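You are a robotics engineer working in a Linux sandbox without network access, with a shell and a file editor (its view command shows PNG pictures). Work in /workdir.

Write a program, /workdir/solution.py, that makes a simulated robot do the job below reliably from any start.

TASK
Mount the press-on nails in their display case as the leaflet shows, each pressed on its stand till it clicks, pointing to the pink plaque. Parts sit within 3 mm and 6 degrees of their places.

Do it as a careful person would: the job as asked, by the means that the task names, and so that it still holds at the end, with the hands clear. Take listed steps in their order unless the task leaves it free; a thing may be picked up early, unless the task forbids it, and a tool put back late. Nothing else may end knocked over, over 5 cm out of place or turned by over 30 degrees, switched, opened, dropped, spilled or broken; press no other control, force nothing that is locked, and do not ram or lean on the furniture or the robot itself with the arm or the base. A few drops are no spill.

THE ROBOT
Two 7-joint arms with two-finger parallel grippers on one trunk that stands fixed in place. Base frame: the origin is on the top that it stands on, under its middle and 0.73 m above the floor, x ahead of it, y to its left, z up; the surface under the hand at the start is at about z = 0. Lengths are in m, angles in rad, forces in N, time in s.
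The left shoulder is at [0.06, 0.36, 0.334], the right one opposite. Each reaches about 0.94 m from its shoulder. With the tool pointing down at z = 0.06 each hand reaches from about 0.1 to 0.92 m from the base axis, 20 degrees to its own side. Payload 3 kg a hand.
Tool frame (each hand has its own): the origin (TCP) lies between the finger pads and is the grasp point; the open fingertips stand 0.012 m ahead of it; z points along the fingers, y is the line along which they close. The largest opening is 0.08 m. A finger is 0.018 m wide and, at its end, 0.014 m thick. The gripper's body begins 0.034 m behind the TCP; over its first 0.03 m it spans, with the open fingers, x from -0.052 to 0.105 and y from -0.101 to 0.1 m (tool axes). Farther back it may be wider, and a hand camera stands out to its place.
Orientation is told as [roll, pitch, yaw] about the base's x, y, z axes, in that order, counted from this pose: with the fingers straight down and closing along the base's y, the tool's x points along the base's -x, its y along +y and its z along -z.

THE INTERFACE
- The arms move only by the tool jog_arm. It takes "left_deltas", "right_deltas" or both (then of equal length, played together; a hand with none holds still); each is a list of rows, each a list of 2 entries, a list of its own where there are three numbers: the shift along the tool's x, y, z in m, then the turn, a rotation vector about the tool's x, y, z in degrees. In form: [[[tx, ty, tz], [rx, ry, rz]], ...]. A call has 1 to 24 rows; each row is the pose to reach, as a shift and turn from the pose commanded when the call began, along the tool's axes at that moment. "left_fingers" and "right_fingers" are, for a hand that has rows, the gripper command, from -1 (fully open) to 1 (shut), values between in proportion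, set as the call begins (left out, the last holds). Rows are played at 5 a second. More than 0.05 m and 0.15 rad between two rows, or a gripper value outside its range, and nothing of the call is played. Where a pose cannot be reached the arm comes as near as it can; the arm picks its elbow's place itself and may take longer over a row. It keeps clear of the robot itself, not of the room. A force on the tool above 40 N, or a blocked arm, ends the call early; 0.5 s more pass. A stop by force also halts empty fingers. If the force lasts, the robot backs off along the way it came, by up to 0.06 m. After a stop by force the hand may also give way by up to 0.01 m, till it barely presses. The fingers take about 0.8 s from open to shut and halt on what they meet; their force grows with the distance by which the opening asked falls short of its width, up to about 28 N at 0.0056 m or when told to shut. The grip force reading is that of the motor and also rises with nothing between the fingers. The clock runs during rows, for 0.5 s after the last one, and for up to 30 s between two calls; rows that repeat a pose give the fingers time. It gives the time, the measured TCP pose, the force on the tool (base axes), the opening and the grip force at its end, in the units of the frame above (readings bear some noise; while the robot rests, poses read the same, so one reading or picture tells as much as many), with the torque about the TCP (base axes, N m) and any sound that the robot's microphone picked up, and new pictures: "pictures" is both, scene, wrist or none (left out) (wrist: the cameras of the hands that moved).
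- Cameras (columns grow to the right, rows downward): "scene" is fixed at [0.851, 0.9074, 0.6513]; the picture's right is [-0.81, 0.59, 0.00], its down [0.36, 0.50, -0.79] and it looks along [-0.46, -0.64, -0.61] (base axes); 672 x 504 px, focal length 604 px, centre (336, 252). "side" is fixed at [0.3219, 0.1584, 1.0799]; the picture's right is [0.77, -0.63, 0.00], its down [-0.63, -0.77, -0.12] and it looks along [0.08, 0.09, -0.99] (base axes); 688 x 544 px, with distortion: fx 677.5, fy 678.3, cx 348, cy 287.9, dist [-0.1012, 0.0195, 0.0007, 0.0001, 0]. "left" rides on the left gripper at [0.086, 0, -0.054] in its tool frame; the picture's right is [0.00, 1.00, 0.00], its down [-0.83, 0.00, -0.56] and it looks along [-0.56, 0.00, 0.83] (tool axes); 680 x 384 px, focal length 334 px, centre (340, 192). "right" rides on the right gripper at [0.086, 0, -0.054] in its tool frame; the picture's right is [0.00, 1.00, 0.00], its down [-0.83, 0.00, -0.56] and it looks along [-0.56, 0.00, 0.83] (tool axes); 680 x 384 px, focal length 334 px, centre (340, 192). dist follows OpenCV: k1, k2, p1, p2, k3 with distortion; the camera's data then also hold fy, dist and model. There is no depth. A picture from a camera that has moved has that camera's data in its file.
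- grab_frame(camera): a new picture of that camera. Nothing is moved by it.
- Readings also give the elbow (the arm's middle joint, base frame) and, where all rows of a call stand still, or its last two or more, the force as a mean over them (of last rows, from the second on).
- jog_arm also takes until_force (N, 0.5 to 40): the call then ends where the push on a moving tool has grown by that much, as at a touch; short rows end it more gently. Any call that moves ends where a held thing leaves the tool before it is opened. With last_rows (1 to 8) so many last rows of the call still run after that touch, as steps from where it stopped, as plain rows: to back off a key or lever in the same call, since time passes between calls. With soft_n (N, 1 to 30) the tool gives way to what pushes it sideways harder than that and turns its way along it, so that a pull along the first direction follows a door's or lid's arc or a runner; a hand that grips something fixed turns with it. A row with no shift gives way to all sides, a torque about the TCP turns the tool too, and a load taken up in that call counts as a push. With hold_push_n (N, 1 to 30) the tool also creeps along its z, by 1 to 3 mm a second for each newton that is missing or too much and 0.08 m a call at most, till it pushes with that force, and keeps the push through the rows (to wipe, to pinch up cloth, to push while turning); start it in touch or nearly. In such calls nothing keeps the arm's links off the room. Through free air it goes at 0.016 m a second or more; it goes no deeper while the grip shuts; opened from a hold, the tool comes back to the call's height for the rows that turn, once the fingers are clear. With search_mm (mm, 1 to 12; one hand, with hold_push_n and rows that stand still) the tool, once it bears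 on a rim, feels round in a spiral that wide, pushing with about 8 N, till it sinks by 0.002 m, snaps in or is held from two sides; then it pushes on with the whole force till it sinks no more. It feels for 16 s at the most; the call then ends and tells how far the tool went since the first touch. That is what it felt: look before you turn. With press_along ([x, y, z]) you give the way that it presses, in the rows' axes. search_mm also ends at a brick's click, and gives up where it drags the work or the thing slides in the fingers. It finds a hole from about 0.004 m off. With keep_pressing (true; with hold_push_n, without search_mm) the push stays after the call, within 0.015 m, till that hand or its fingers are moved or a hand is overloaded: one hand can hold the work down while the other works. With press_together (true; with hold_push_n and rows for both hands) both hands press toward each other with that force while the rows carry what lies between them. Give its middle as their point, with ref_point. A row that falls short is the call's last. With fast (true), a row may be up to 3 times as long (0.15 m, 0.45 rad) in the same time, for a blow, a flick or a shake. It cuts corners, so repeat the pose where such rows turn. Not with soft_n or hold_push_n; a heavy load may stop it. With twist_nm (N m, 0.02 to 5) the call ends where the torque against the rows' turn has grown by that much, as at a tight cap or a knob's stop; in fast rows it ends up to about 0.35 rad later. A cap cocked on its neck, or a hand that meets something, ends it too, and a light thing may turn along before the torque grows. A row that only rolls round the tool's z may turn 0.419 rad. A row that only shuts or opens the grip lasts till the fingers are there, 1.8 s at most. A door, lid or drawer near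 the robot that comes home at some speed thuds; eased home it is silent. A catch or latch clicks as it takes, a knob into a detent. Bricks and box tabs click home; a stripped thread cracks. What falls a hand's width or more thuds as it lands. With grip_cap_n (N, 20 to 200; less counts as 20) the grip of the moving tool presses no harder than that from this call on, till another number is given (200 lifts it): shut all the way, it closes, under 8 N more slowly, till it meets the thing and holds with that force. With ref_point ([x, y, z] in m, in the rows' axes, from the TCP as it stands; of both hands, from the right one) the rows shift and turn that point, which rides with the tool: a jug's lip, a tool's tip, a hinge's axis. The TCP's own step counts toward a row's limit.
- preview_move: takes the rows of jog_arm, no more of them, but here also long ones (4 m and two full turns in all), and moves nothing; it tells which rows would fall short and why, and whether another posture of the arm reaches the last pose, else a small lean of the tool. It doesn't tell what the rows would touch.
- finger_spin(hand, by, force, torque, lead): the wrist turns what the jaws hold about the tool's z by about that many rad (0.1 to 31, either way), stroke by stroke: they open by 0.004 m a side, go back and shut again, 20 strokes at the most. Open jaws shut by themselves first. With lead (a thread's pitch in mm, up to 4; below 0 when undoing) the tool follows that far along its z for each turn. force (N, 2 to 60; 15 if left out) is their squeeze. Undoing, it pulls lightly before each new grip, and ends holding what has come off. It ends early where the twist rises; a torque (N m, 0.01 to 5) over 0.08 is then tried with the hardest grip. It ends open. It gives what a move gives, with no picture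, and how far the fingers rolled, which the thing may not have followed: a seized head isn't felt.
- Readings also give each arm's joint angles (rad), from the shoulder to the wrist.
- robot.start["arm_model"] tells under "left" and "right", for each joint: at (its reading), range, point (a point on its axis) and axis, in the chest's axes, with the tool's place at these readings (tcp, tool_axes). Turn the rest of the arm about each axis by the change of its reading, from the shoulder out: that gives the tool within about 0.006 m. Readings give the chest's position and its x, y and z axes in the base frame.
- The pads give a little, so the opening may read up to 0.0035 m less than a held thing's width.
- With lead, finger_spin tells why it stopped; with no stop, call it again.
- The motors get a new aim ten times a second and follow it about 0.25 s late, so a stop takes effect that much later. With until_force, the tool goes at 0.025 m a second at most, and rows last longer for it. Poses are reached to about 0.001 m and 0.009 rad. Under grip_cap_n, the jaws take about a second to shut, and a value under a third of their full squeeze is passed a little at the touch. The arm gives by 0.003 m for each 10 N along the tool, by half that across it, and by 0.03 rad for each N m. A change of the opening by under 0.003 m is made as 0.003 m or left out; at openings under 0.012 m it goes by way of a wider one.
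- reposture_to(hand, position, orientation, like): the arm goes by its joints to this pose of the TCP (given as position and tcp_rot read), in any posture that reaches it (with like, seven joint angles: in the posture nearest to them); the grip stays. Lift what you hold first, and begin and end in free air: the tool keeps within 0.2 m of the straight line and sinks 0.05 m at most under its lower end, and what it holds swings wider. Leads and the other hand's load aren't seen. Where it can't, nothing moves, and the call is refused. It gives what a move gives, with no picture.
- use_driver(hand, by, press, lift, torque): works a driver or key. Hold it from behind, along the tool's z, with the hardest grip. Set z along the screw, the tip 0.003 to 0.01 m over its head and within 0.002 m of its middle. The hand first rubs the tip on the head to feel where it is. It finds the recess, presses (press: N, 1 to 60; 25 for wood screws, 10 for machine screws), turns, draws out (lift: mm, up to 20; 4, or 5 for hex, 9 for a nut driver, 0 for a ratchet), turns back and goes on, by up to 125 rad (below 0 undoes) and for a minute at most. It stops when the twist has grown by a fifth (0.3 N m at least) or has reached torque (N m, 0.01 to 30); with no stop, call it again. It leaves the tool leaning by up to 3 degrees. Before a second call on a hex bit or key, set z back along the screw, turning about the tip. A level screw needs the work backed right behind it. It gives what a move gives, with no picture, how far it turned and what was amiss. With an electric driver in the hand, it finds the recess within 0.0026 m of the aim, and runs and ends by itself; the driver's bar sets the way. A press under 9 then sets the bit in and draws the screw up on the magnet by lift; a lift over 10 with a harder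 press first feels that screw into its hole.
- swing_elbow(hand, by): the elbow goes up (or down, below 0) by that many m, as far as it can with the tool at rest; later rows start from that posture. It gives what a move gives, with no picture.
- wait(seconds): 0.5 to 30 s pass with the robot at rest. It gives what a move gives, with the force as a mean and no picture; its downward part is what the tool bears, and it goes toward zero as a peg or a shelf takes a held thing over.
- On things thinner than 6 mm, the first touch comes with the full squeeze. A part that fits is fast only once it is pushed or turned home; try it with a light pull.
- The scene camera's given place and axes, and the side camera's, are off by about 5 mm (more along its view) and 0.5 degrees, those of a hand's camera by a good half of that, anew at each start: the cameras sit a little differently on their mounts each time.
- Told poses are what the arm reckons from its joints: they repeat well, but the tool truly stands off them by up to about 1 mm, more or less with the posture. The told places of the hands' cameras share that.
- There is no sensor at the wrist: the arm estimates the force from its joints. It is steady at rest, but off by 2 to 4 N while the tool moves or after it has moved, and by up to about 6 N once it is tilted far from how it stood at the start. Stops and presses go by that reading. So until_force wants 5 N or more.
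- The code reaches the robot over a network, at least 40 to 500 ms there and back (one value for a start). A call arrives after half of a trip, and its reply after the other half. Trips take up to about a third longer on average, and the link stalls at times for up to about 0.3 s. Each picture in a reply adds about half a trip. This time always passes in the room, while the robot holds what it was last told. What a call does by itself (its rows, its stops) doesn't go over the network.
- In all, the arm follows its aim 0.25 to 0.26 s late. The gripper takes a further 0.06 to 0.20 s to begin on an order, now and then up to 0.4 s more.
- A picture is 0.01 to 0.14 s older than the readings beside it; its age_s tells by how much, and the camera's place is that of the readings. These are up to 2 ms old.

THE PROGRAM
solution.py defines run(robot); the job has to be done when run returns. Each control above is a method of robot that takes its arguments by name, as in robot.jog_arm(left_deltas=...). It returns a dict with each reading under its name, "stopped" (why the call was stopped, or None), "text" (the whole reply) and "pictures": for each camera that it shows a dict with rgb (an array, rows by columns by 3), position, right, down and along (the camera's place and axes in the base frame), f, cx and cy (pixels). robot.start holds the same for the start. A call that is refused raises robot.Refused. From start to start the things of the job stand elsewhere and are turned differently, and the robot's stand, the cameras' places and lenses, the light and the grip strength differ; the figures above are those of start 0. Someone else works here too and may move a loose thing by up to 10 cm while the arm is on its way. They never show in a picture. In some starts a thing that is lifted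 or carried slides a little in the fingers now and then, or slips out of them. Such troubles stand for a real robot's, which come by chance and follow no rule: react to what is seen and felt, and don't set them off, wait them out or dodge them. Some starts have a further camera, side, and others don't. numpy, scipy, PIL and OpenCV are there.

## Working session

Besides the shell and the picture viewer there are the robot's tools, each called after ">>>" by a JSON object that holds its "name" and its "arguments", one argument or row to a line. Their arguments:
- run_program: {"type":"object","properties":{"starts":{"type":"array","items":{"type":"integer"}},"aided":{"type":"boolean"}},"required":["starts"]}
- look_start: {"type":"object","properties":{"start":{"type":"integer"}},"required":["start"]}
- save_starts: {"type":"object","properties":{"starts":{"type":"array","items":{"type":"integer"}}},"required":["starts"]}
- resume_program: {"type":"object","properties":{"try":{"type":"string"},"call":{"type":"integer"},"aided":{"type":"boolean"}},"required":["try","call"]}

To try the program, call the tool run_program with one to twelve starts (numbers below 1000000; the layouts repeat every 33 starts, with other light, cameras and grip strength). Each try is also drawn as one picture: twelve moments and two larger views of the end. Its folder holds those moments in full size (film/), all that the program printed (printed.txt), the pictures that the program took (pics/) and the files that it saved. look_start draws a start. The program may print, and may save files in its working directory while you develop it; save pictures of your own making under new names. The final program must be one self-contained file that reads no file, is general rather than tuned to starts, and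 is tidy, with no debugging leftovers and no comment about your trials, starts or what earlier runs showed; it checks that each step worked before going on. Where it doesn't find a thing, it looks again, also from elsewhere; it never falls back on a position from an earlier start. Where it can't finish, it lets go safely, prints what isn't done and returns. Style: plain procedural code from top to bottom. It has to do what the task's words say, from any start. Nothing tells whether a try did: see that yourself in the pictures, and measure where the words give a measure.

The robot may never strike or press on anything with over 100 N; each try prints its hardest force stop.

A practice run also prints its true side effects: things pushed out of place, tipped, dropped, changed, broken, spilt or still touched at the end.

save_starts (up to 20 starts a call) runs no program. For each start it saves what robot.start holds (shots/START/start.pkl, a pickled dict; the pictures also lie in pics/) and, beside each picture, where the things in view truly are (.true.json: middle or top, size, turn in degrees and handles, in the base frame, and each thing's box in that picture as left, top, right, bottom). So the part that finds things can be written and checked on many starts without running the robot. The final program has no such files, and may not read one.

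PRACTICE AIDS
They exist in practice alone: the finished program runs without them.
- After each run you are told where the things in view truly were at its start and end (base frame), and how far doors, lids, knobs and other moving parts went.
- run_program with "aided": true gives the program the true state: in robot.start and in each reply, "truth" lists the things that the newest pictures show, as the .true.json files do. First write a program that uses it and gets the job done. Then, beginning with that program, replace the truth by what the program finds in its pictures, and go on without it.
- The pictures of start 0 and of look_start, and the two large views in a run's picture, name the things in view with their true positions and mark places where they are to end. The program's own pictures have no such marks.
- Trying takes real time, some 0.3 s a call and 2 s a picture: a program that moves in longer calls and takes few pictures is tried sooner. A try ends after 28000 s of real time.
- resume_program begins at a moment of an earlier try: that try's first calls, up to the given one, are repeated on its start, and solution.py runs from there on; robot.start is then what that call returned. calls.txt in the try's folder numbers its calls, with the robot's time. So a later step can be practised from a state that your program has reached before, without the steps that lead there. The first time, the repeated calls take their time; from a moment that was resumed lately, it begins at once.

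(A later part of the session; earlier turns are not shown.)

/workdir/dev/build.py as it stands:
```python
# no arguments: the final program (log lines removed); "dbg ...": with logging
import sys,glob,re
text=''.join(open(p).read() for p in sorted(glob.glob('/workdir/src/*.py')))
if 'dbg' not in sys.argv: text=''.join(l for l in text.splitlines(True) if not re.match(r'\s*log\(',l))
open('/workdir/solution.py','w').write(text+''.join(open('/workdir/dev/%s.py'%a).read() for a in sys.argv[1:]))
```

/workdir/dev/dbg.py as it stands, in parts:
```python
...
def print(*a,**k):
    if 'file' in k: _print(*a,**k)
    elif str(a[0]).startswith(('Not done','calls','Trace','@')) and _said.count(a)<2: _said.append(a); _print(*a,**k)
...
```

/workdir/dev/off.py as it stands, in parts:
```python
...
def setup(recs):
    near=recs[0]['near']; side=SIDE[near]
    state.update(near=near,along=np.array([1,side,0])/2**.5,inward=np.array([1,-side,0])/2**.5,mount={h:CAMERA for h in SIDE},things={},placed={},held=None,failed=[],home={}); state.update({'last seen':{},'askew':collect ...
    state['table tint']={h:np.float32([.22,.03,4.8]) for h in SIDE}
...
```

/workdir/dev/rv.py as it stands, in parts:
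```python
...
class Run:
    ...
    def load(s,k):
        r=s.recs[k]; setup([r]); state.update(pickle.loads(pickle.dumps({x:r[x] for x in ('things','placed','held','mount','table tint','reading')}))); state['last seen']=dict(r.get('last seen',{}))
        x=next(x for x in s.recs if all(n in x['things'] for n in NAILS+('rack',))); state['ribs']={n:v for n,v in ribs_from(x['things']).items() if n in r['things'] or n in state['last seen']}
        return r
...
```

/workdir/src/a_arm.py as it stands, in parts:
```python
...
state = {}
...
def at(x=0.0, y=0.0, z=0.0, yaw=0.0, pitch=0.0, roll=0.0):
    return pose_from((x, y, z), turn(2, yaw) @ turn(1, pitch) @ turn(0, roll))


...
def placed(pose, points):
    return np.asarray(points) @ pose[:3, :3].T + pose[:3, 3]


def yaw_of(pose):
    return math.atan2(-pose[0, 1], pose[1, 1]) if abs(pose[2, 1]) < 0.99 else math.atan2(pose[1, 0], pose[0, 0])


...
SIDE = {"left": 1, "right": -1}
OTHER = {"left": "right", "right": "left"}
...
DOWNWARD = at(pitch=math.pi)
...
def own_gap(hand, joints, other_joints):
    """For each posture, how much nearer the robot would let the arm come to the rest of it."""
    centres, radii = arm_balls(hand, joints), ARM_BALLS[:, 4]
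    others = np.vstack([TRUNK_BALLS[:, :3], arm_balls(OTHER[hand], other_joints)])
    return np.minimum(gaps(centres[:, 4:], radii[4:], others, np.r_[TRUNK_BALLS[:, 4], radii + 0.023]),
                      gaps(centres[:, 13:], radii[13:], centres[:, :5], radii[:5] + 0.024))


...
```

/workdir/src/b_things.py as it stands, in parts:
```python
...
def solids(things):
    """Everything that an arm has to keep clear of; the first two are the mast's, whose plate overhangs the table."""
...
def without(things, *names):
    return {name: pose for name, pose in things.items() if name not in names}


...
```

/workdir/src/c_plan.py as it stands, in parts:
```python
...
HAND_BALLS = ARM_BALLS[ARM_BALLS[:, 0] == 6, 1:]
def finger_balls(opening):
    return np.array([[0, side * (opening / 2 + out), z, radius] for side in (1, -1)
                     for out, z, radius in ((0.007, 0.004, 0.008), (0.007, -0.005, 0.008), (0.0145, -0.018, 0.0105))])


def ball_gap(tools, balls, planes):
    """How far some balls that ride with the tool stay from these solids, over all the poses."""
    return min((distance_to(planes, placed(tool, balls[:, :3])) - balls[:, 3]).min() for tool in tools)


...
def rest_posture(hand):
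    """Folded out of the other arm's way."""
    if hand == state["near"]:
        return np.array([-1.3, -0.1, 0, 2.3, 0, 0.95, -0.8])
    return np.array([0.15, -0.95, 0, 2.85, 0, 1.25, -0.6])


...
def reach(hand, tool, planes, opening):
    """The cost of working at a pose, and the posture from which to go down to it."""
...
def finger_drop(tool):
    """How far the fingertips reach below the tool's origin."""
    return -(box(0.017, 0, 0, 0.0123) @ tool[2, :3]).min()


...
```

```bash
cd /workdir; cmp solution.py old/solution_084.py && echo same; sed -n '69,196p' runs/083_start884/log.txt | grep -av "fits base\|awkward\|base then" | cut -c1-260 | head -64
```

```text
same
# plan base left cost 11.2 lean -0.20
25 reposture_to r {'position': [0.299, -0.772, 0.229], 'like': [-1.023, 0.027, -0.042, 2.284, 0.07, 1.027, -0.749]} -> 72.3 [0.299, -0.7725, 0.2287] [0.174, 0.105, -0.347] F [2.7, 0.1, -1.3] w 0.0796 [-0.789, 0.03, -0.278, 2.285, 0.082, 1.025, -0.761] []
26 reposture_to r {'position': [0.193, -0.838, 0.289], 'like': [-1.3, -0.1, 0.0, 2.3, 0.0, 0.95, -0.8]} -> 74.2 [0.1921, -0.8377, 0.2897] [0.007, 0.005, -0.501] F [1.4, 1.6, 0.4] w 0.0796 [-1.229, -0.101, -0.07, 2.3, -0.009, 0.951, -0.794] []
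27 reposture_to l {'position': [0.345, -0.094, 0.295], 'like': [0.66, 0.077, 0.281, 2.06, 0.239, 1.148, 0.705]} -> 77.1 [0.345, -0.0939, 0.2944] [-0.072, 0.264, -0.132] F [1.0, 0.6, 0.0] w 0.08 [0.621, 0.079, 0.321, 2.059, 0.236, 1.148, 0.707] []
28 reposture_to l {'position': [0.345, -0.221, 0.347], 'like': [0.896, 0.321, 0.074, 1.653, 0.593, 1.278, 1.282]} -> 79.0 [0.3448, -0.2215, 0.3472] [0.0, 0.59, 0.521] F [0.6, -0.6, -0.3] w 0.08 [0.913, 0.323, 0.054, 1.651, 0.599, 1.281, 1.278] []
29 picture 11 left
30 jog_arm l {'left_deltas': (2, [[0.0, 0.0, 0.0], [0.0, 0.0, 0.0]]), 'left_fingers': 0.7} -> 81.6 [0.3448, -0.2213, 0.347] [-0.002, 0.59, 0.521] F [0.5, -0.6, -0.4] w 0.0117 [0.911, 0.321, 0.056, 1.653, 0.6, 1.279, 1.276] []
31 picture 12 left
32 jog_arm l {'left_deltas': (2, [[0.0, 0.0, 0.0], [0.0, 0.0, 0.0]]), 'left_fingers': 0.25} -> 83.7 [0.3447, -0.2213, 0.347] [-0.002, 0.59, 0.521] F [0.6, -0.6, -0.4] w 0.0296 [0.911, 0.323, 0.056, 1.653, 0.6, 1.279, 1.276] []
33 picture 13 left
34 jog_arm l {'left_deltas': (2, [[0.0, 0.0, 0.0], [0.0, 0.0, 0.0]]), 'left_fingers': -1.0} -> 86.2 [0.3447, -0.2213, 0.3469] [-0.002, 0.59, 0.521] F [0.6, -0.6, -0.4] w 0.08 [0.911, 0.323, 0.056, 1.653, 0.6, 1.279, 1.276] []
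35 reposture_to l {'position': [0.385, -0.275, 0.171], 'like': [0.496, 1.037, 0.995, 1.288, -0.902, 1.404, -0.966]} -> 90.5 [0.3853, -0.2744, 0.1713] [-0.103, 0.113, -2.491] F [-1.6, -1.0, -1.0] w 0.08 [0.517, 1.014, 0.951, 1.286, -0.86, 1.388, -0.984] []
36 reposture_to {'position': [0.244, -0.32, 0.105], 'like': [0.524, 1.454, 1.386, 1.275, -1.221, 1.515, -2.018]} REFUSED it found no way there; nothing moved
37 reposture_to l {'position': [0.305, -0.301, 0.126], 'like': [0.52, 1.234, 1.168, 1.281, -1.041, 1.451, -1.501]} -> 92.6 [0.3047, -0.3006, 0.1254] [-0.152, -0.068, 3.128] F [0.8, 0.8, -0.2] w 0.08 [0.538, 1.199, 1.115, 1.283, -0.984, 1.424, -1.52] []
38 reposture_to {'position': [0.244, -0.32, 0.105], 'like': [0.524, 1.454, 1.386, 1.275, -1.221, 1.515, -2.018]} REFUSED it found no way there; nothing moved
39 reposture_to l {'position': [0.27, -0.311, 0.111], 'like': [0.531, 1.326, 1.25, 1.279, -1.103, 1.469, -1.769]} -> 94.4 [0.2703, -0.311, 0.1113] [-0.098, -0.154, 2.81] F [1.0, 0.5, -1.1] w 0.08 [0.531, 1.332, 1.257, 1.276, -1.108, 1.475, -1.77] []
40 reposture_to {'position': [0.244, -0.32, 0.105], 'like': [0.524, 1.454, 1.386, 1.275, -1.221, 1.515, -2.018]} REFUSED it found no way there; nothing moved
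41 jog_arm l {'left_deltas': (5, [[-0.0202, 0.0181, 0.0079], [-2.4724, -1.852, 17.2863]])} -> 96.8 [0.2473, -0.3193, 0.1058] [-0.018, -0.196, 2.545] F [1.2, 0.3, -1.5] w 0.08 [0.513, 1.538, 1.489, 1.267, -1.34, 1.595, -1.967] ['left hand out of reach, approach
# TROUBLE stand in hole 1 the left hand fell short: out of reach
42 jog_arm l {'left_deltas': (2, [[-0.0028, -0.0003, -0.0139], [0.0, 0.0, 0.0]])} -> 98.5 [0.2474, -0.3189, 0.119] [-0.016, -0.196, 2.545] F [0.3, 0.8, -1.9] w 0.08 [0.513, 1.669, 1.679, 1.265, -1.52, 1.733, -1.95] []
# plan base left cost 17.2 lean -0.20
43 reposture_to l {'position': [0.279, -0.322, 0.13], 'like': [0.461, 1.6, 1.611, 1.264, -1.434, 1.63, -1.824]} -> 117.5 [0.2798, -0.3216, 0.1298] [0.017, -0.181, 2.723] F [-0.2, -0.1, -0.5] w 0.08 [0.461, 1.532, 1.531, 1.264, -1.344, 1.574, -1.838] []
44 reposture_to {'position': [0.244, -0.32, 0.105], 'like': [0.524, 1.454, 1.386, 1.275, -1.221, 1.515, -2.018]} REFUSED it found no way there; nothing moved
45 jog_arm l {'left_deltas': (4, [[-0.0279, 0.0127, 0.0307], [3.2905, -1.35, 12.2763]])} -> 119.3 [0.2487, -0.3201, 0.108] [0.002, -0.201, 2.533] F [0.9, 0.3, -0.6] w 0.08 [0.515, 1.464, 1.403, 1.272, -1.234, 1.524, -1.997] ['left hand out of reach, approached
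# TROUBLE stand in hole 1 the left hand fell short: out of reach
46 jog_arm l {'left_deltas': (2, [[-0.0024, 0.0, -0.0118], [0.0, 0.0, 0.0]])} -> 120.9 [0.248, -0.3204, 0.1198] [0.003, -0.201, 2.534] F [0.0, 0.0, -0.6] w 0.08 [0.506, 1.518, 1.497, 1.271, -1.314, 1.593, -1.979] []
# plan base right cost 20.7 lean -0.20
47 reposture_to l {'position': [0.419, -0.269, 0.148], 'like': [0.296, 1.516, 1.544, 1.172, -1.279, 1.605, -1.923]} -> 140.9 [0.4207, -0.2691, 0.1481] [0.044, -0.234, 2.889] F [-0.3, 0.0, -0.5] w 0.08 [0.302, 1.459, 1.468, 1.168, -1.194, 1.564, -1.936] []
48 reposture_to l {'position': [0.334, -0.003, 0.238], 'like': [0.459, 0.046, 0.674, 2.292, -0.617, 1.24, -0.839]} -> 144.2 [0.3335, -0.0036, 0.2378] [-0.088, 0.637, -2.339] F [0.2, -1.2, -1.2] w 0.08 [0.442, 0.045, 0.691, 2.292, -0.616, 1.239, -0.838] []
49 reposture_to l {'position': [0.324, 0.32, 0.331], 'like': [0.15, -0.95, 0.0, 2.85, 0.0, 1.25, -0.6]} -> 146.9 [0.3244, 0.3201, 0.3304] [-0.005, 0.005, -0.747] F [0.8, -0.5, -1.3] w 0.08 [0.159, -0.949, -0.01, 2.852, -0.007, 1.248, -0.592] []
50 reposture_to r {'position': [0.389, -0.503, 0.116], 'like': [-0.976, -0.03, 0.737, 2.799, 1.815, 0.139, -1.562]} -> 150.6 [0.3896, -0.5031, 0.1157] [0.211, -0.358, -0.502] F [1.8, 0.0, -2.8] w 0.0796 [-0.745, -0.023, 0.508, 2.794, 1.827, 0.127, -1.574] []
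51 reposture_to r {'position': [0.283, -0.349, 0.105], 'like': [-0.785, -0.066, 1.206, 2.874, 2.61, -0.222, -1.568]} -> 152.7 [0.2832, -0.3488, 0.1053] [-0.004, -0.204, -0.632] F [2.6, -2.3, -1.2] w 0.0796 [-0.733, -0.063, 1.178, 2.882, 2.56, -0.227, -1.499] [
52 jog_arm r {'right_deltas': (2, [[0.0, 0.0, 0.0], [0.0, 0.0, 0.0]]), 'right_fingers': -1.0} -> 154.0 [0.2839, -0.3491, 0.1049] [-0.002, -0.201, -0.632] F [2.5, -2.2, -1.0] w 0.0796 [-0.735, -0.058, 1.173, 2.88, 2.559, -0.225, -1.504] []
53 picture 14 right
# confirm base agreement 0.69 moved [-0.6 0.5 -0.6 mm 0.0 -0.0 0.1 deg] | err -0.3 0.3 6.9 yaw -0 tilt 0 true tilt 0
54 jog_arm r {'right_deltas': (6, [[0.0134, -0.0004, 0.0694], [-0.0131, 0.0231, -0.1368]]), 'until_force': 12} -> 156.4 [0.2831, -0.349, 0.0882] [-0.002, -0.201, -0.632] F [1.5, -0.7, -0.6] w 0.0796 [-0.948, -0.058, 1.581, 3.032, 1.939, -0.143, -0.679] ["right
# TROUBLE stand in hole 1 the right hand fell short: out of reach
55 jog_arm r {'right_deltas': (3, [[-0.0063, -0.0001, -0.0312], [0.0, 0.0, 0.0]])} -> 158.1 [0.2835, -0.3496, 0.1204] [-0.002, -0.203, -0.632] F [1.3, -2.7, -3.1] w 0.0796 [-0.525, -0.117, 0.846, 2.841, 2.847, -0.272, -1.908] []
# plan base left cost 19.2 lean -0.45
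56 reposture_to r {'position': [0.37, -0.475, 0.113], 'like': [-0.761, -0.074, 0.612, 2.849, 1.991, 0.117, -1.824]} -> 179.5 [0.3701, -0.4753, 0.1133] [0.131, -0.382, -0.319] F [0.5, -0.9, 0.1] w 0.0796 [-0.702, -0.066, 0.55, 2.845, 1.995, 0.108, -1.829] []
57 reposture_to r {'position': [0.193, -0.838, 0.289], 'like': [-1.3, -0.1, 0.0, 2.3, 0.0, 0.95, -0.8]} -> 183.2 [0.1919, -0.838, 0.2898] [0.009, 0.004, -0.502] F [0.9, 0.8, -3.4] w 0.0796 [-1.255, -0.099, -0.045, 2.299, -0.002, 0.951, -0.798] []
58 reposture_to l {'position': [0.301, -0.338, 0.351], 'like': [0.667, 1.002, 1.187, 0.927, -0.765, 1.648, -2.084]} -> 187.7 [0.3008, -0.3376, 0.3503] [0.061, -0.121, 2.681] F [-0.8, 0.5, -0.4] w 0.08 [0.665, 1.004, 1.189, 0.93, -0.766, 1.646, -2.08] []
59 reposture_to {'position': [0.245, -0.322, 0.106], 'like': [0.694, 1.52, 1.416, 0.907, -1.066, 1.74, -2.168]} REFUSED it found no way there; nothing moved
60 reposture_to l {'position': [0.28, -0.338, 0.225], 'like': [0.679, 1.262, 1.303, 0.919, -0.916, 1.693, -2.124]} -> 189.6 [0.2801, -0.3381, 0.2251] [0.015, -0.281, 2.588] F [0.0, -0.3, -1.5] w 0.08 [0.677, 1.271, 1.319, 0.92, -0.934, 1.696, -2.122] []
61 reposture_to {'position': [0.245, -0.322, 0.106], 'like': [0.694, 1.52, 1.416, 0.907, -1.066, 1.74, -2.168]} REFUSED it found no way there; nothing moved
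62 jog_arm l {'left_deltas': (8, [[-0.0032, 0.0023, 0.125], [2.604, -9.5439, 4.2975]])} -> 193.3 [0.2472, -0.3232, 0.1144] [0.002, -0.436, 2.514] F [0.0, -0.6, -0.7] w 0.08 [0.688, 1.653, 1.688, 0.904, -1.339, 1.854, -2.126] ['left hand out of reach, approache
# TROUBLE stand in hole 1 the left hand fell short: out of reach
63 jog_arm l {'left_deltas': (2, [[-0.0024, 0.0, -0.0051], [0.0, 0.0, 0.0]])} -> 194.6 [0.2474, -0.3228, 0.1196] [0.002, -0.436, 2.514] F [-0.7, 1.5, -0.8] w 0.08 [0.688, 1.646, 1.689, 0.904, -1.333, 1.859, -2.122] []
# plan base left cost 23.4 lean -0.20
64 reposture_to l {'position': [0.318, -0.359, 0.111], 'like': [0.558, 1.545, 1.469, 1.047, -1.322, 1.451, -2.027]} -> 213.4 [0.3191, -0.3592, 0.1118] [0.12, -0.138, 2.664] F [0.6, -0.1, 0.0] w 0.08 [0.56, 1.497, 1.396, 1.054, -1.243, 1.408, -2.037] []
65 reposture_to {'position': [0.244, -0.321, 0.105], 'like': [0.527, 1.452, 1.383, 1.271, -1.218, 1.513, -2.018]} REFUSED it found no way there; nothing moved
66 jog_arm l {'left_deltas': (6, [[-0.0816, -0.0016, 0.0178], [8.1488, -4.1183, 8.515]])} -> 215.6 [0.2518, -0.3248, 0.1052] [0.012, -0.195, 2.522] F [-1.3, -0.2, -0.7] w 0.08 [0.524, 1.48, 1.414, 1.25, -1.251, 1.522, -2.016] ['left hand out of reach, approach
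# TROUBLE stand in hole 1 the left hand fell short: out of reach
67 jog_arm l {'left_deltas': (2, [[-0.0029, 0.0002, -0.0145], [0.0, 0.0, 0.0]])} -> 217.2 [0.2517, -0.325, 0.1202] [0.012, -0.195, 2.524] F [0.0, -0.3, -1.2] w 0.08 [0.515, 1.545, 1.527, 1.246, -1.349, 1.607, -1.997] []
# plan base left cost 25.2 lean -0.45
68 reposture_to l {'position': [0.382, -0.31, 0.135], 'like': [0.511, 1.504, 1.501, 0.99, -1.347, 1.659, -2.102]} -> 236.3 [0.3824, -0.3098, 0.1341] [-0.028, -0.174, 2.681] F [-1.1, -0.3, -1.4] w 0.08 [0.518, 1.48, 1.457, 0.981, -1.297, 1.641, -2.112] []
69 reposture_to {'position': [0.245, -0.322, 0.106], 'like': [0.694, 1.52, 1.416, 0.907, -1.066, 1.74, -2.168]} REFUSED it found no way there; nothing moved
70 jog_arm l {'left_deltas': (9, [[-0.111, 0.0729, 0.0461], [1.3428, -15.997, 9.6922]])} -> 239.1 [0.2534, -0.3209, 0.1073] [-0.007, -0.435, 2.526] F [0.4, 0.5, -0.5] w 0.08 [0.681, 1.506, 1.4, 0.918, -1.059, 1.726, -2.162] ['left hand out of reach, approached
# TROUBLE stand in hole 1 the left hand fell short: out of reach
71 jog_arm l {'left_deltas': (2, [[-0.0054, -0.0001, -0.0115], [0.0, 0.0, 0.0]])} -> 240.3 [0.2535, -0.321, 0.1204] [-0.005, -0.434, 2.526] F [-0.6, -0.5, -1.6] w 0.08 [0.681, 1.487, 1.405, 0.92, -1.047, 1.74, -2.157] []
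# plan base right cost 26.8 lean -0.20
72 reposture_to l {'position': [0.3, -0.288, 0.226], 'like': [0.592, 1.302, 1.38, 0.927, -0.877, 1.87, -2.077]} -> 259.6 [0.2998, -0.2874, 0.2257] [-0.063, -0.452, 2.667] F [-1.4, 0.3, -0.9] w 0.08 [0.585, 1.304, 1.388, 0.939, -0.885, 1.868, -2.073] []
73 reposture_to l {'position': [0.324, 0.32, 0.331], 'like': [0.15, -0.95, 0.0, 2.85, 0.0, 1.25, -0.6]} -> 264.3 [0.3246, 0.3202, 0.331] [-0.005, 0.005, -0.749] F [1.2, -0.4, -0.2] w 0.08 [0.157, -0.949, -0.007, 2.85, -0.003, 1.248, -0.597] []
74 reposture_to r {'position': [0.329, -0.515, 0.112], 'like': [-1.048, -0.03, 0.844, 2.834, 2.068, -0.083, -1.645]} -> 268.3 [0.3294, -0.5152, 0.1127] [0.033, -0.302, -0.641] F [0.9, -1.1, -0.9] w 0.0796 [-0.773, -0.019, 0.56, 2.82, 2.107, -0.098, -1.698] []
```

```bash
cd /workdir; sed -n '60,207p' src/a_arm.py; awk '/^def (route|carried_balls|bumped)\(/{f=1} f{print} /^$/{f=0}' src/d_move.py
```

```text
def yaw_of(pose):
    return math.atan2(-pose[0, 1], pose[1, 1]) if abs(pose[2, 1]) < 0.99 else math.atan2(pose[1, 0], pose[0, 0])


def apart(first, second):
    """The distance between two poses, seen from above."""
    return np.linalg.norm(first[:2, 3] - second[:2, 3])


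def difference(first, second):
    """How far one pose is from another; a turn counts as the shift of a point 0.05 m away."""
    return np.linalg.norm(between(first, second) * (1, 1, 1, 0.05, 0.05, 0.05))


def turned(pose, count):
    """A pose at several turns about the upright line through it."""
    return [pose_from(pose[:3, 3], turn(2, 2 * math.pi * index / count) @ pose[:3, :3]) for index in range(count)]


def wrap(angle):
    return (angle + math.pi) % (2 * math.pi) - math.pi


# ---------------------------------------------------------------- the robot

SIDE = {"left": 1, "right": -1}
OTHER = {"left": "right", "right": "left"}
LOW = np.array([-2.862, -1.728, -2.862, 0.105, -2.862, -0.576, -3.648])
HIGH = np.array([2.862, 1.728, 2.862, 3.037, 2.862, 3.124, 2.077])
UPPER_ARM = np.array([0.0825, 0, 0.316])
FOREARM = np.array([-0.0825, 0, 0.384])
WRIST = np.array([-0.088, 0, 0.2072])
DOWNWARD = at(pitch=math.pi)
CAMERA = at(0.0864, 0, -0.0538, pitch=-0.597) @ at(yaw=math.pi / 2)

# Balls that fill an arm: link, place in the link's axes, radius.
ARM_BALLS = np.array(
    [[0, 0, 0.073, 0.014, 0.059], [0, 0, -0.06, 0, 0.055], [0, 0.01, 0, -0.08, 0.068], [1, 0, 0, 0.08, 0.065],
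     [1, 0, 0, 0.16, 0.058], [2, -0.065, 0, -0.08, 0.058], [2, 0, 0.05, 0, 0.06], [2, 0, -0.05, 0, 0.06],
     [3, -0.05, 0, 0.06, 0.06], [3, -0.0825, 0, 0.12, 0.058], [3, -0.0825, 0, 0.18, 0.058],
     [4, 0, 0.06, -0.15, 0.04], [4, 0, 0.085, -0.08, 0.036], [4, 0, 0.08, 0.003, 0.047], [4, 0, 0, 0, 0.053],
     [5, -0.045, 0, 0, 0.048], [5, -0.087, 0, -0.031, 0.044], [5, -0.087, 0, 0.02, 0.045],
     [6, 0, 0, -0.125, 0.046], [6, 0, 0.06, -0.125, 0.031], [6, -0.034, 0, -0.051, 0.02],
     [6, -0.034, 0, -0.075, 0.02], [6, 0.086, 0, -0.065, 0.024]]
    + [[6, 0, y, -0.072, 0.031] for y in np.linspace(-0.071, 0.071, 5)]
    + [[6, 0, y, -0.052, 0.018] for y in np.linspace(-0.083, 0.083, 7)])
# Balls that fill the arms' feet and the mast between them: place, radius, and how far off the robot keeps its arms.
TRUNK_BALLS = np.array(
    [[x, 0.36 * side, *rest] for side in (1, -1) for x, *rest in
     ((0.06, 0.03, 0.075, 0.108), (0.06, 0.085, 0.068, 0.108), (0.06, 0.14, 0.06, 0.107), (0.06, 0.2, 0.06, 0.082),
      (-0.02, 0.04, 0.09, 0.11))]
    + [[0.02 - 0.2 * z, 0, z, 0.015, 0.022] for z in np.arange(0.1, 1.1, 0.035)])
# Circles that cover the ground under the feet of the arms and the mast: place, radius.
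FEET = np.array([[0, 0, 0.042]] + [[x, y * side, radius] for side in (1, -1) for x, y, radius in
                                   ((0.06, 0.36, 0.075), (-0.02, 0.36, 0.09), (0.052, 0.295, 0.03))])


def shoulder(hand):
    return np.array([0.06, 0.36 * SIDE[hand], 0.334])


def link_frames(hand, joints):
    """Origin and axes of the seven links; the last is the tool."""
    axes = [np.eye(3)]
    for i in range(7):
        angle = joints[..., i]
        axes.append(axes[-1] @ (turn(1, angle) if i % 2 else turn(2, -SIDE[hand] * angle)))
    root = shoulder(hand) + 0 * axes[1][..., 0]
    elbow = root + axes[3] @ UPPER_ARM
    wrist = elbow + axes[4] @ FOREARM
    return list(zip([root, root, elbow, elbow, wrist, wrist, wrist + axes[6] @ WRIST], axes[1:]))


def postures(hand, tool):
    """The joint angles that give this tool pose, for many angles of the last joint."""
    sign = -SIDE[hand]
    q7 = np.arange(LOW[6] + 0.03, HIGH[6], 0.05)
    sixth = tool[:3, :3] @ turn(2, -sign * q7)
    span = tool[:3, 3] - sixth @ WRIST - shoulder(hand)
    a, b = np.linalg.norm(UPPER_ARM), np.linalg.norm(FOREARM)
    bend = math.atan2(UPPER_ARM[0], UPPER_ARM[2]) - math.atan2(FOREARM[0], FOREARM[2])
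    with np.errstate(invalid="ignore"):
        q4 = bend + np.arccos(((span ** 2).sum(1) - a * a - b * b) / (2 * a * b))
        span4 = turn(1, -q4) @ UPPER_ARM + FOREARM
        span6 = np.einsum("nij,ni->nj", sixth, span)
        twist = np.arcsin(-span6[:, 1] / span4[:, 0])
    found = []
    for q5 in (twist, math.pi - twist):
        q6 = np.arctan2(span4[:, 0] * np.cos(q5), span4[:, 2]) - np.arctan2(span6[:, 0], span6[:, 2])
        third = sixth @ turn(1, -q6) @ turn(2, -q5) @ turn(1, -q4)
        for s in (1, -1):
            q1 = np.arctan2(s * third[:, 1, 2], s * third[:, 0, 2])
            q2 = s * np.arccos(np.clip(third[:, 2, 2], -1, 1))
            q3 = np.arctan2(s * third[:, 2, 1], -s * third[:, 2, 0])
            found.append(np.stack([sign * q1, q2, sign * q3, q4, sign * q5, q6, q7], 1))
    middle = (LOW + HIGH) / 2
    joints = middle + wrap(np.concatenate(found) - middle)
    return joints[((joints > LOW) & (joints < HIGH)).all(1)]


def lowered(hand, joints, depth):
    """The postures to which a jog straight down leads, as it turns the joints no more than it has to."""
    for _ in range(4):
        frames = link_frames(hand, joints)
        axes = np.stack([own[..., 1] if i % 2 else -SIDE[hand] * own[..., 2] for i, (_, own) in enumerate(frames)], 1)
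        levers = frames[6][0][:, None] - np.stack([frames[i][0] for i in (0, 0, 0, 3, 4, 5, 6)], 1)
        motion = np.concatenate([np.cross(axes, levers), axes], -1)
        upward = (motion @ np.linalg.inv(motion.swapaxes(1, 2) @ motion + 1e-6 * np.eye(6)))[..., 2]
        joints = joints - upward * depth / 4
    return joints


def arm_balls(hand, joints):
    """Where the arm's balls are; the left arm mirrors the right one up to the hand."""
    centres = []
    for link, (origin, axes) in enumerate(link_frames(hand, joints)):
        own = ARM_BALLS[ARM_BALLS[:, 0] == link, 1:4] * (1, 1 if link == 6 else -SIDE[hand], 1)
        centres.append(origin[..., None, :] + own @ axes.swapaxes(-1, -2))
    return np.concatenate(centres, -2)


def gaps(centres, radii, others, other_radii):
    """For each posture, the smallest gap between two sets of balls."""
    squares = ((centres ** 2).sum(-1)[..., None] + (others ** 2).sum(-1)[..., None, :]
               - 2 * centres @ others.swapaxes(-1, -2))
    return (np.sqrt(np.abs(squares)) - radii[:, None] - other_radii).min((-1, -2))


def own_gap(hand, joints, other_joints):
    """For each posture, how much nearer the robot would let the arm come to the rest of it."""
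    centres, radii = arm_balls(hand, joints), ARM_BALLS[:, 4]
    others = np.vstack([TRUNK_BALLS[:, :3], arm_balls(OTHER[hand], other_joints)])
    return np.minimum(gaps(centres[:, 4:], radii[4:], others, np.r_[TRUNK_BALLS[:, 4], radii + 0.023]),
                      gaps(centres[:, 13:], radii[13:], centres[:, :5], radii[:5] + 0.024))


def joints_of(hand):
    return np.array(state["reading"][hand + "_joint angles"])


def tool_of(hand):
    roll, pitch, yaw = state["reading"][hand + "_tcp_rot"]
    return at(*state["reading"][hand + "_position"], yaw, pitch, roll) @ DOWNWARD


def width_of(hand):
    return state["reading"][hand + "_width"]
def bumped():
    """Something was in the way, so the cover, the one tall thing that is loose, may have been moved."""
    if not is_held("cover") and "cover" not in state["placed"]:
        forget("cover")

def carried_balls(hand):
    """Balls that fill the fingers and what they hold, in the tool's axes."""
    balls, held = finger_balls(width_of(hand)), state["held"]
    if not held or held["hand"] != hand:
        return balls
    low, high = points_of(held["name"]).min(0), points_of(held["name"]).max(0)
    middles = (low + high) / 2 + np.outer(np.linspace(-0.4, 0.4, 5), (high[0] - low[0], 0, 0))
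    radius = math.hypot(*(high - low)[1:]) / 2
    return np.vstack([balls, np.insert(placed(inverse(held["hold"]), middles), 3, radius, 1)])

def route(hand, goal):
    """Postures that lead to the goal clear of everything, by straight joint moves."""
    start, rng, held = joints_of(hand), state["rng"], state["held"]
    planes, carried = solids(without(state["things"], held and held["name"])), carried_balls(hand)
```

View /workdir/runs/084_start917/film.png

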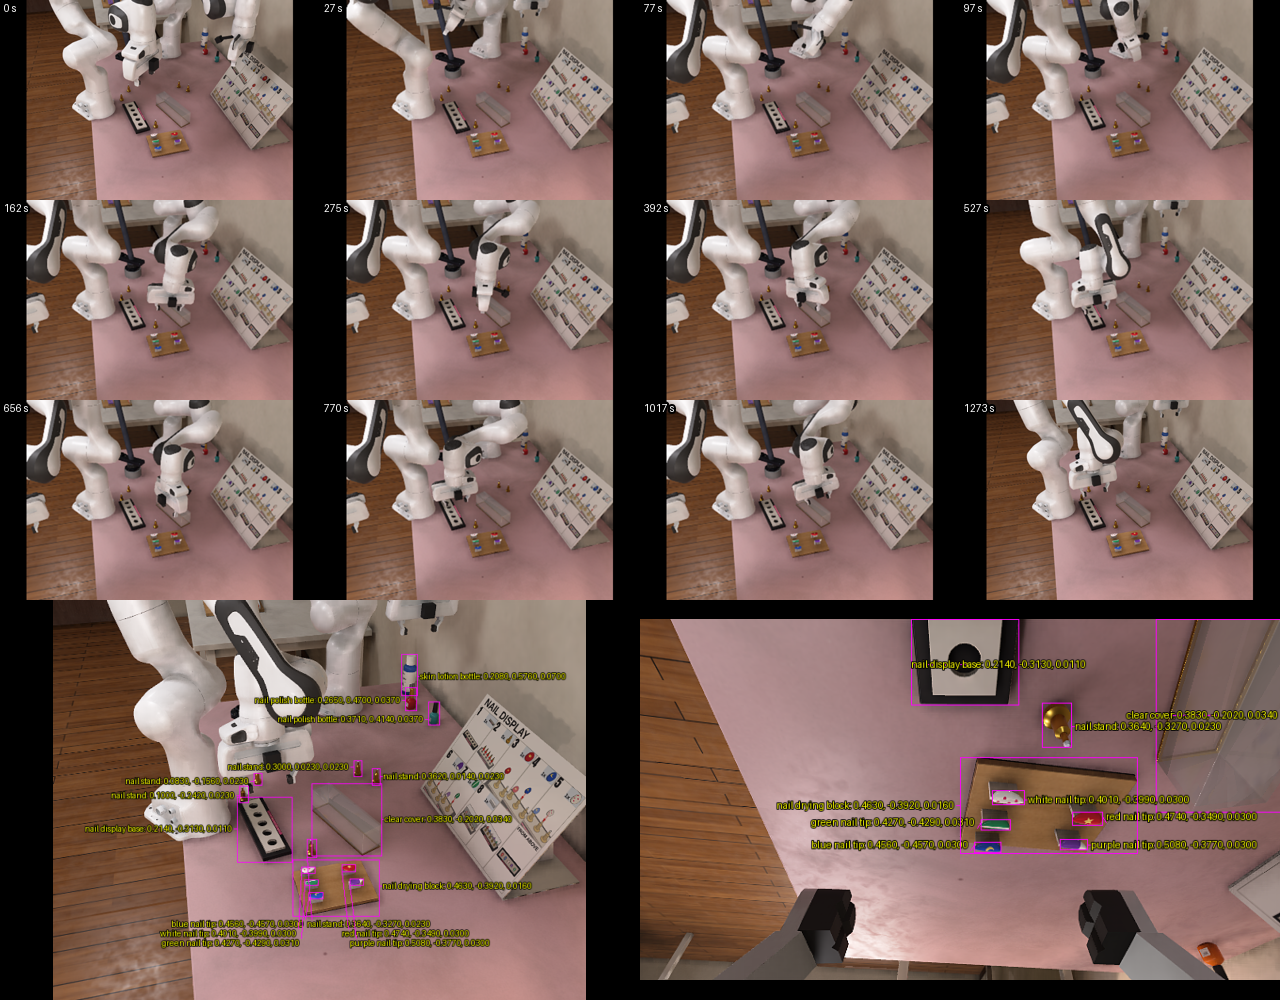

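```bash
cd /workdir; python3 dev/build.py dbg; cat > /tmp/t16.py <<'E'
import sys,time; sys.path.insert(0,'/workdir/dev')
from rv import *
def full(run,k):
    r=pickle.load(open('/workdir/runs/%s/views.pkl'%run,'rb'))[k-1]; setup([r]); state.update({x:r[x] for x in r if x not in ('n','hand','truth')})
full('083_start884',11); th=state['things']; state['failed']=[]
for B in (th['base'],at(.214,-.313,0,math.radians(143))):
    th['base']=B; pl=solids(without(th,'base')); print('base',B[:2,3].round(3))
    for hand in SIDE:
      for flip in (0,math.pi):
        print(hand,'flip',flip)
        for x in (-.11,-.09,-.07,-.05,-.025,0,.05,.09,.11):
            row=[]
            for lean in (-.7,-.45,-.2,0,.25,.5,.75,1):
                tool=at(*placed(B,(x,0,.009)),yaw_of(B)+flip,lean)@DOWNWARD@at(z=-.004); tool[2,3]=max(tool[2,3],finger_drop(tool)+.001)
                c,j=reach(hand,tool,pl,.08)
                if j is None:
                    way=[at(z=r)@tool for r in (0,.03,.06)]
                    row.append('    f    ' if ball_gap(way,finger_balls(.08),pl)<.0005 else '    h    ' if ball_gap(way,HAND_BALLS,pl)<.003 else '    -    ')
                else: row.append('%4.1f/%-4.0f'%(c,1000*own_gap(hand,j[None],rest_posture(OTHER[hand]))[0]))
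            if any('/' in r for r in row): print('  %6.3f'%x,*row)
E
python3 /tmp/t16.py; grep -a "^41 \|^54 " runs/083_start884/log.txt | cut -c200-520; sed -n '172,194p' runs/083_start884/log.txt | grep -a "reposture\|jog" | cut -c1-250
```

```text
base [ 0.24 -0.32]
left flip 0
  -0.070     h         h         h      8.3/-3    7.8/-3       -         -         -    
  -0.050     h         h      9.9/-4    6.5/4        -         -         -         -    
  -0.025     h         h         -      3.6/7        -         -         -         -    
   0.000     h      7.8/-0    8.3/-1       -         -         -         -         -    
left flip 3.141592653589793
  -0.070     -         -      3.9/6     7.9/-2       h         h         h         f    
  -0.050     -         -         -      7.3/-1    9.5/-3       h         h         h    
  -0.025     -         -         -      3.8/8     9.7/-3       h         h         h    
   0.000     -         -         -         -         -      7.0/2        h         h    
   0.050     h         h         h         -         -         -     16.9/1        -    
right flip 0
  -0.070     h         h         h      5.2/68   20.7/-3       -         -         -    
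  -0.050     h         h         -      8.3/48       -         -         -         -    
right flip 3.141592653589793
  -0.070     -         -     10.0/40    5.2/49       h         h         h         f    
  -0.050     -         -     14.7/8     8.2/33       -         h         h         h    
base [ 0.21 -0.31]
left flip 0
  -0.050     h         h         -      9.2/-3       -         -         -         -    
left flip 3.141592653589793
  -0.050     -         -         -      9.6/-2       -         h         h         h    
right flip 0
  -0.090     h         h         h      8.4/52       -         -         -         -    
  -0.070     h         h         -     14.7/31       -         -         -         -    
right flip 3.141592653589793
  -0.090     -         -     13.7/8     8.5/35       h         h         h         h    
  -0.070     -         -         -     14.7/15       -         h         h         h    
  -0.025     -         -         -         -         -         -      1.7/40       h    
267, -1.34, 1.595, -1.967] ['left hand out of reach, approached as far as the arm can: row 4 (row 4: the arm would meet the other arm; short by 0.004 m and 0.035 rad)']
[-0.948, -0.058, 1.581, 3.032, 1.939, -0.143, -0.679] ["right hand out of reach, approached as far as the arm can: row 2 (row 2: the arm would meet the robot's body; short by 0.014 m and 0.0 rad)"]
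91 reposture_to l {'position': [0.339, -0.288, 0.118], 'like': [0.481, 1.488, 1.465, 1.142, -1.33, 1.716, -2.068]} -> 333.4 [0.3384, -0.2884, 0.1188] [-0.119, -0.206, 2.606] F [-1.9, -1.0, -1.4] w 0.08 [0.478, 1.477, 1.45, 1.148, -1.311, 1.702, -2.07
92 reposture_to {'position': [0.245, -0.322, 0.106], 'like': [0.693, 1.519, 1.414, 0.909, -1.064, 1.739, -2.168]} REFUSED it found no way there; nothing moved
93 jog_arm l {'left_deltas': (7, [[-0.0597, 0.0787, 0.0158], [-5.2391, -13.649, 6.2521]])} -> 336.4 [0.2445, -0.3212, 0.1058] [0.0, -0.45, 2.512] F [0.3, -1.2, 0.0] w 0.08 [0.693, 1.686, 1.719, 0.901, -1.374, 1.868, -2.124] []
94 jog_arm l {'left_deltas': (2, [[0.0, 0.0, 0.0], [0.0, 0.0, 0.0]]), 'left_fingers': -1.0} -> 337.7 [0.2449, -0.3211, 0.1058] [0.0, -0.45, 2.512] F [0.3, -1.2, 0.0] w 0.08 [0.691, 1.686, 1.719, 0.902, -1.374, 1.868, -2.124] []
96 jog_arm l {'left_deltas': (6, [[0.0314, -0.0005, 0.0626], [-0.0973, -0.0778, -0.1506]]), 'until_force': 12} -> 342.3 [0.2459, -0.3215, 0.0359] [0.0, -0.45, 2.512] F [-0.5, -0.7, -0.8] w 0.08 [0.728, 1.627, 1.398, 0.848, -1.136, 1.674, -2.21] []
98 jog_arm l {'left_deltas': (6, [[0.0087, -0.0001, 0.0179], [-0.0246, -0.0762, -0.0834]]), 'until_force': 12} -> 345.1 [0.2462, -0.322, 0.0161] [0.0, -0.45, 2.512] F [-0.8, -0.8, 0.5] w 0.08 [0.764, 1.58, 1.234, 0.822, -0.988, 1.6, -2.251] []
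99 jog_arm l {'left_deltas': (2, [[0.0, 0.0, 0.0], [0.0, 0.0, 0.0]]), 'left_fingers': 1.0} -> 346.8 [0.2464, -0.3217, 0.0162] [0.0, -0.45, 2.512] F [0.1, 1.8, -0.1] w 0.0698 [0.763, 1.58, 1.236, 0.822, -0.988, 1.6, -2.253] []
100 jog_arm l {'left_deltas': (7, [[0.004, -0.0386, -0.0019], [10.7043, -0.0033, 22.0083]]), 'until_force': 15} -> 350.2 [0.2727, -0.2928, 0.0152] [0.0, -0.45, 2.086] F [0.7, 0.9, -0.2] w 0.0702 [0.775, 1.506, 1.115, 0.85, -0.998, 1.679, -2.662] []
101 jog_arm l {'left_deltas': (2, [[0.0, 0.0, 0.0], [0.0, 0.0, 0.0]]), 'left_fingers': -0.955} -> 352.4 [0.2722, -0.2934, 0.0157] [0.0, -0.452, 2.084] F [-0.9, -0.3, -0.4] w 0.078 [0.778, 1.506, 1.115, 0.843, -0.997, 1.681, -2.663] []
102 jog_arm l {'left_deltas': (6, [[-0.0087, 0.0, -0.018], [0.0, 0.0, 0.0]])} -> 354.4 [0.2727, -0.293, 0.036] [0.0, -0.45, 2.084] F [-0.9, -0.1, -1.9] w 0.078 [0.761, 1.471, 1.122, 0.876, -0.983, 1.698, -2.651] []
103 jog_arm l {'left_deltas': (5, [[-0.0306, 0.0, -0.0629], [0.0, 0.0, 0.0]])} -> 356.5 [0.273, -0.2934, 0.0792] [0.0, -0.45, 2.086] F [1.6, 0.5, -2.0] w 0.078 [0.705, 1.511, 1.353, 0.901, -1.157, 1.826, -2.597] ['left hand out of reach, approached a
104 jog_arm l {'left_deltas': (4, [[-0.0177, 0.0, -0.0367], [0.0, 0.0, 0.0]])} -> 357.6 [0.2728, -0.2934, 0.079] [0.0, -0.452, 2.086] F [1.5, 0.5, -2.0] w 0.078 [0.707, 1.513, 1.351, 0.899, -1.157, 1.826, -2.597] ['left hand out of reach, approached 
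```

```bash
cd /workdir; grep -n "base arranged" src/*.py | cut -c1-170; awk '/^def (forget)\(/{f=1} f{print} /^$/{f=0}' src/d_move.py; cat dev/k6all.sh; sed -n 1,40p dev/k6.py | cut -c1-220
```

```text
src/g_job.py:339:    state["base arranged"] = not best or difference(things["base"], best["goal"]) < 0.01
src/g_job.py:548:                  "ribs": {}, "base arranged": False, "inspected": True, "rng": np.random.default_rng(0),
src/g_job.py:590:            if not state["base arranged"]:
def forget(name):
    """A thing is no longer where it was; if it lay on the rack, that may have been moved with it."""
    things = state["things"]
    if name in things:
        pose = state["last seen"][name] = things.pop(name)
        if "rack" in things and apart(pose, things["rack"]) < 0.11 and pose[2, 3] < 0.024:
            forget("rack")
    state["placed"].pop(name, None)
    state["inspected"] = False

cd /workdir/dev; export OMP_NUM_THREADS=1
timeout 560 python3 k6.py $(seq 0 2 32) > /tmp/k6a.txt 2>&1 & timeout 560 python3 k6.py $(seq 1 2 32) > /tmp/k6b.txt 2>&1; wait; sort -n /tmp/k6a.txt /tmp/k6b.txt | cut -c1-300 | head -50
# offline: walk through the job with the planner only
from k4 import *
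def log(*a,**k):
    if a[0].startswith('base'): out.append(a[0].split()[-1])
    if a[0].startswith(('make way',)) and a[-1]: out.append('<'+' '.join(str(x) for x in a[1:])+'>')
def lean(plan): l=math.asin((plan['pose']@plan['hold'])[2,0]); return '' if abs(l)<.01 else '/%.2f'%l
def slide(plan):
    state['things'].update(moved_to(plan['name'],plan['goal'])); out.append('SLIDE %s %s%.1f'%(plan['name'],plan['hand'][0],plan['cost']))
def pick(plan,tries=0):
    n=plan['name']; th=state['things']
    if plan['cost']>4 or n=='cover' and abs(plan['hold'][0,3])>.02: out.append('%s%s%.0f%s%s'%(n[0].upper(),plan['hand'][0],plan['cost'],lean(plan),'@%.2f'%plan['hold'][0,3] if n=='cover' else ''))
    state['held']=dict(plan,tries=tries); return True
def set_down(goals=None): h=state['held']; state['things'][h['name']]=state['last seen'][h['name']]=h['goal']; state['held']=None
def install(name,place): state['placed'][name]=place; state['held']=None; note('base',state['things']['base'])
def press_on(name):
    p=plan_transfer(name,[state['things'][name]],state['things'],manner=touches); state['clicked'].add(name)
    if p['cost']>3 or p['opening']: out.append('press %s %.0f%s'%(name[0],p['cost'],lean(p)+'o'*bool(p['opening']) if 'hold' in p else ''))
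look=check_hold=lambda *a:None
import off
for k in 'log slide pick set_down install look check_hold press_on'.split(): setattr(off,k,globals()[k])
out=[]
if __name__=='__main__':
  for s in map(int,sys.argv[1:]):
    th=layout(s); state['things']=th; state['home']=dict(th); state['ribs']=ribs_from(th); out.clear(); t0=time.time(); arrange_base()
    try:
        for _ in range(50):
            if not steps_left(): break
            work_on(*steps_left()[0][1:])
        else: out.append('!!! LOOP')
    except Trouble as e: out.append('!!! '+str(e))
    print(s,state['near'][0],*out,'%.0fs'%(time.time()-t0),flush=True)
```

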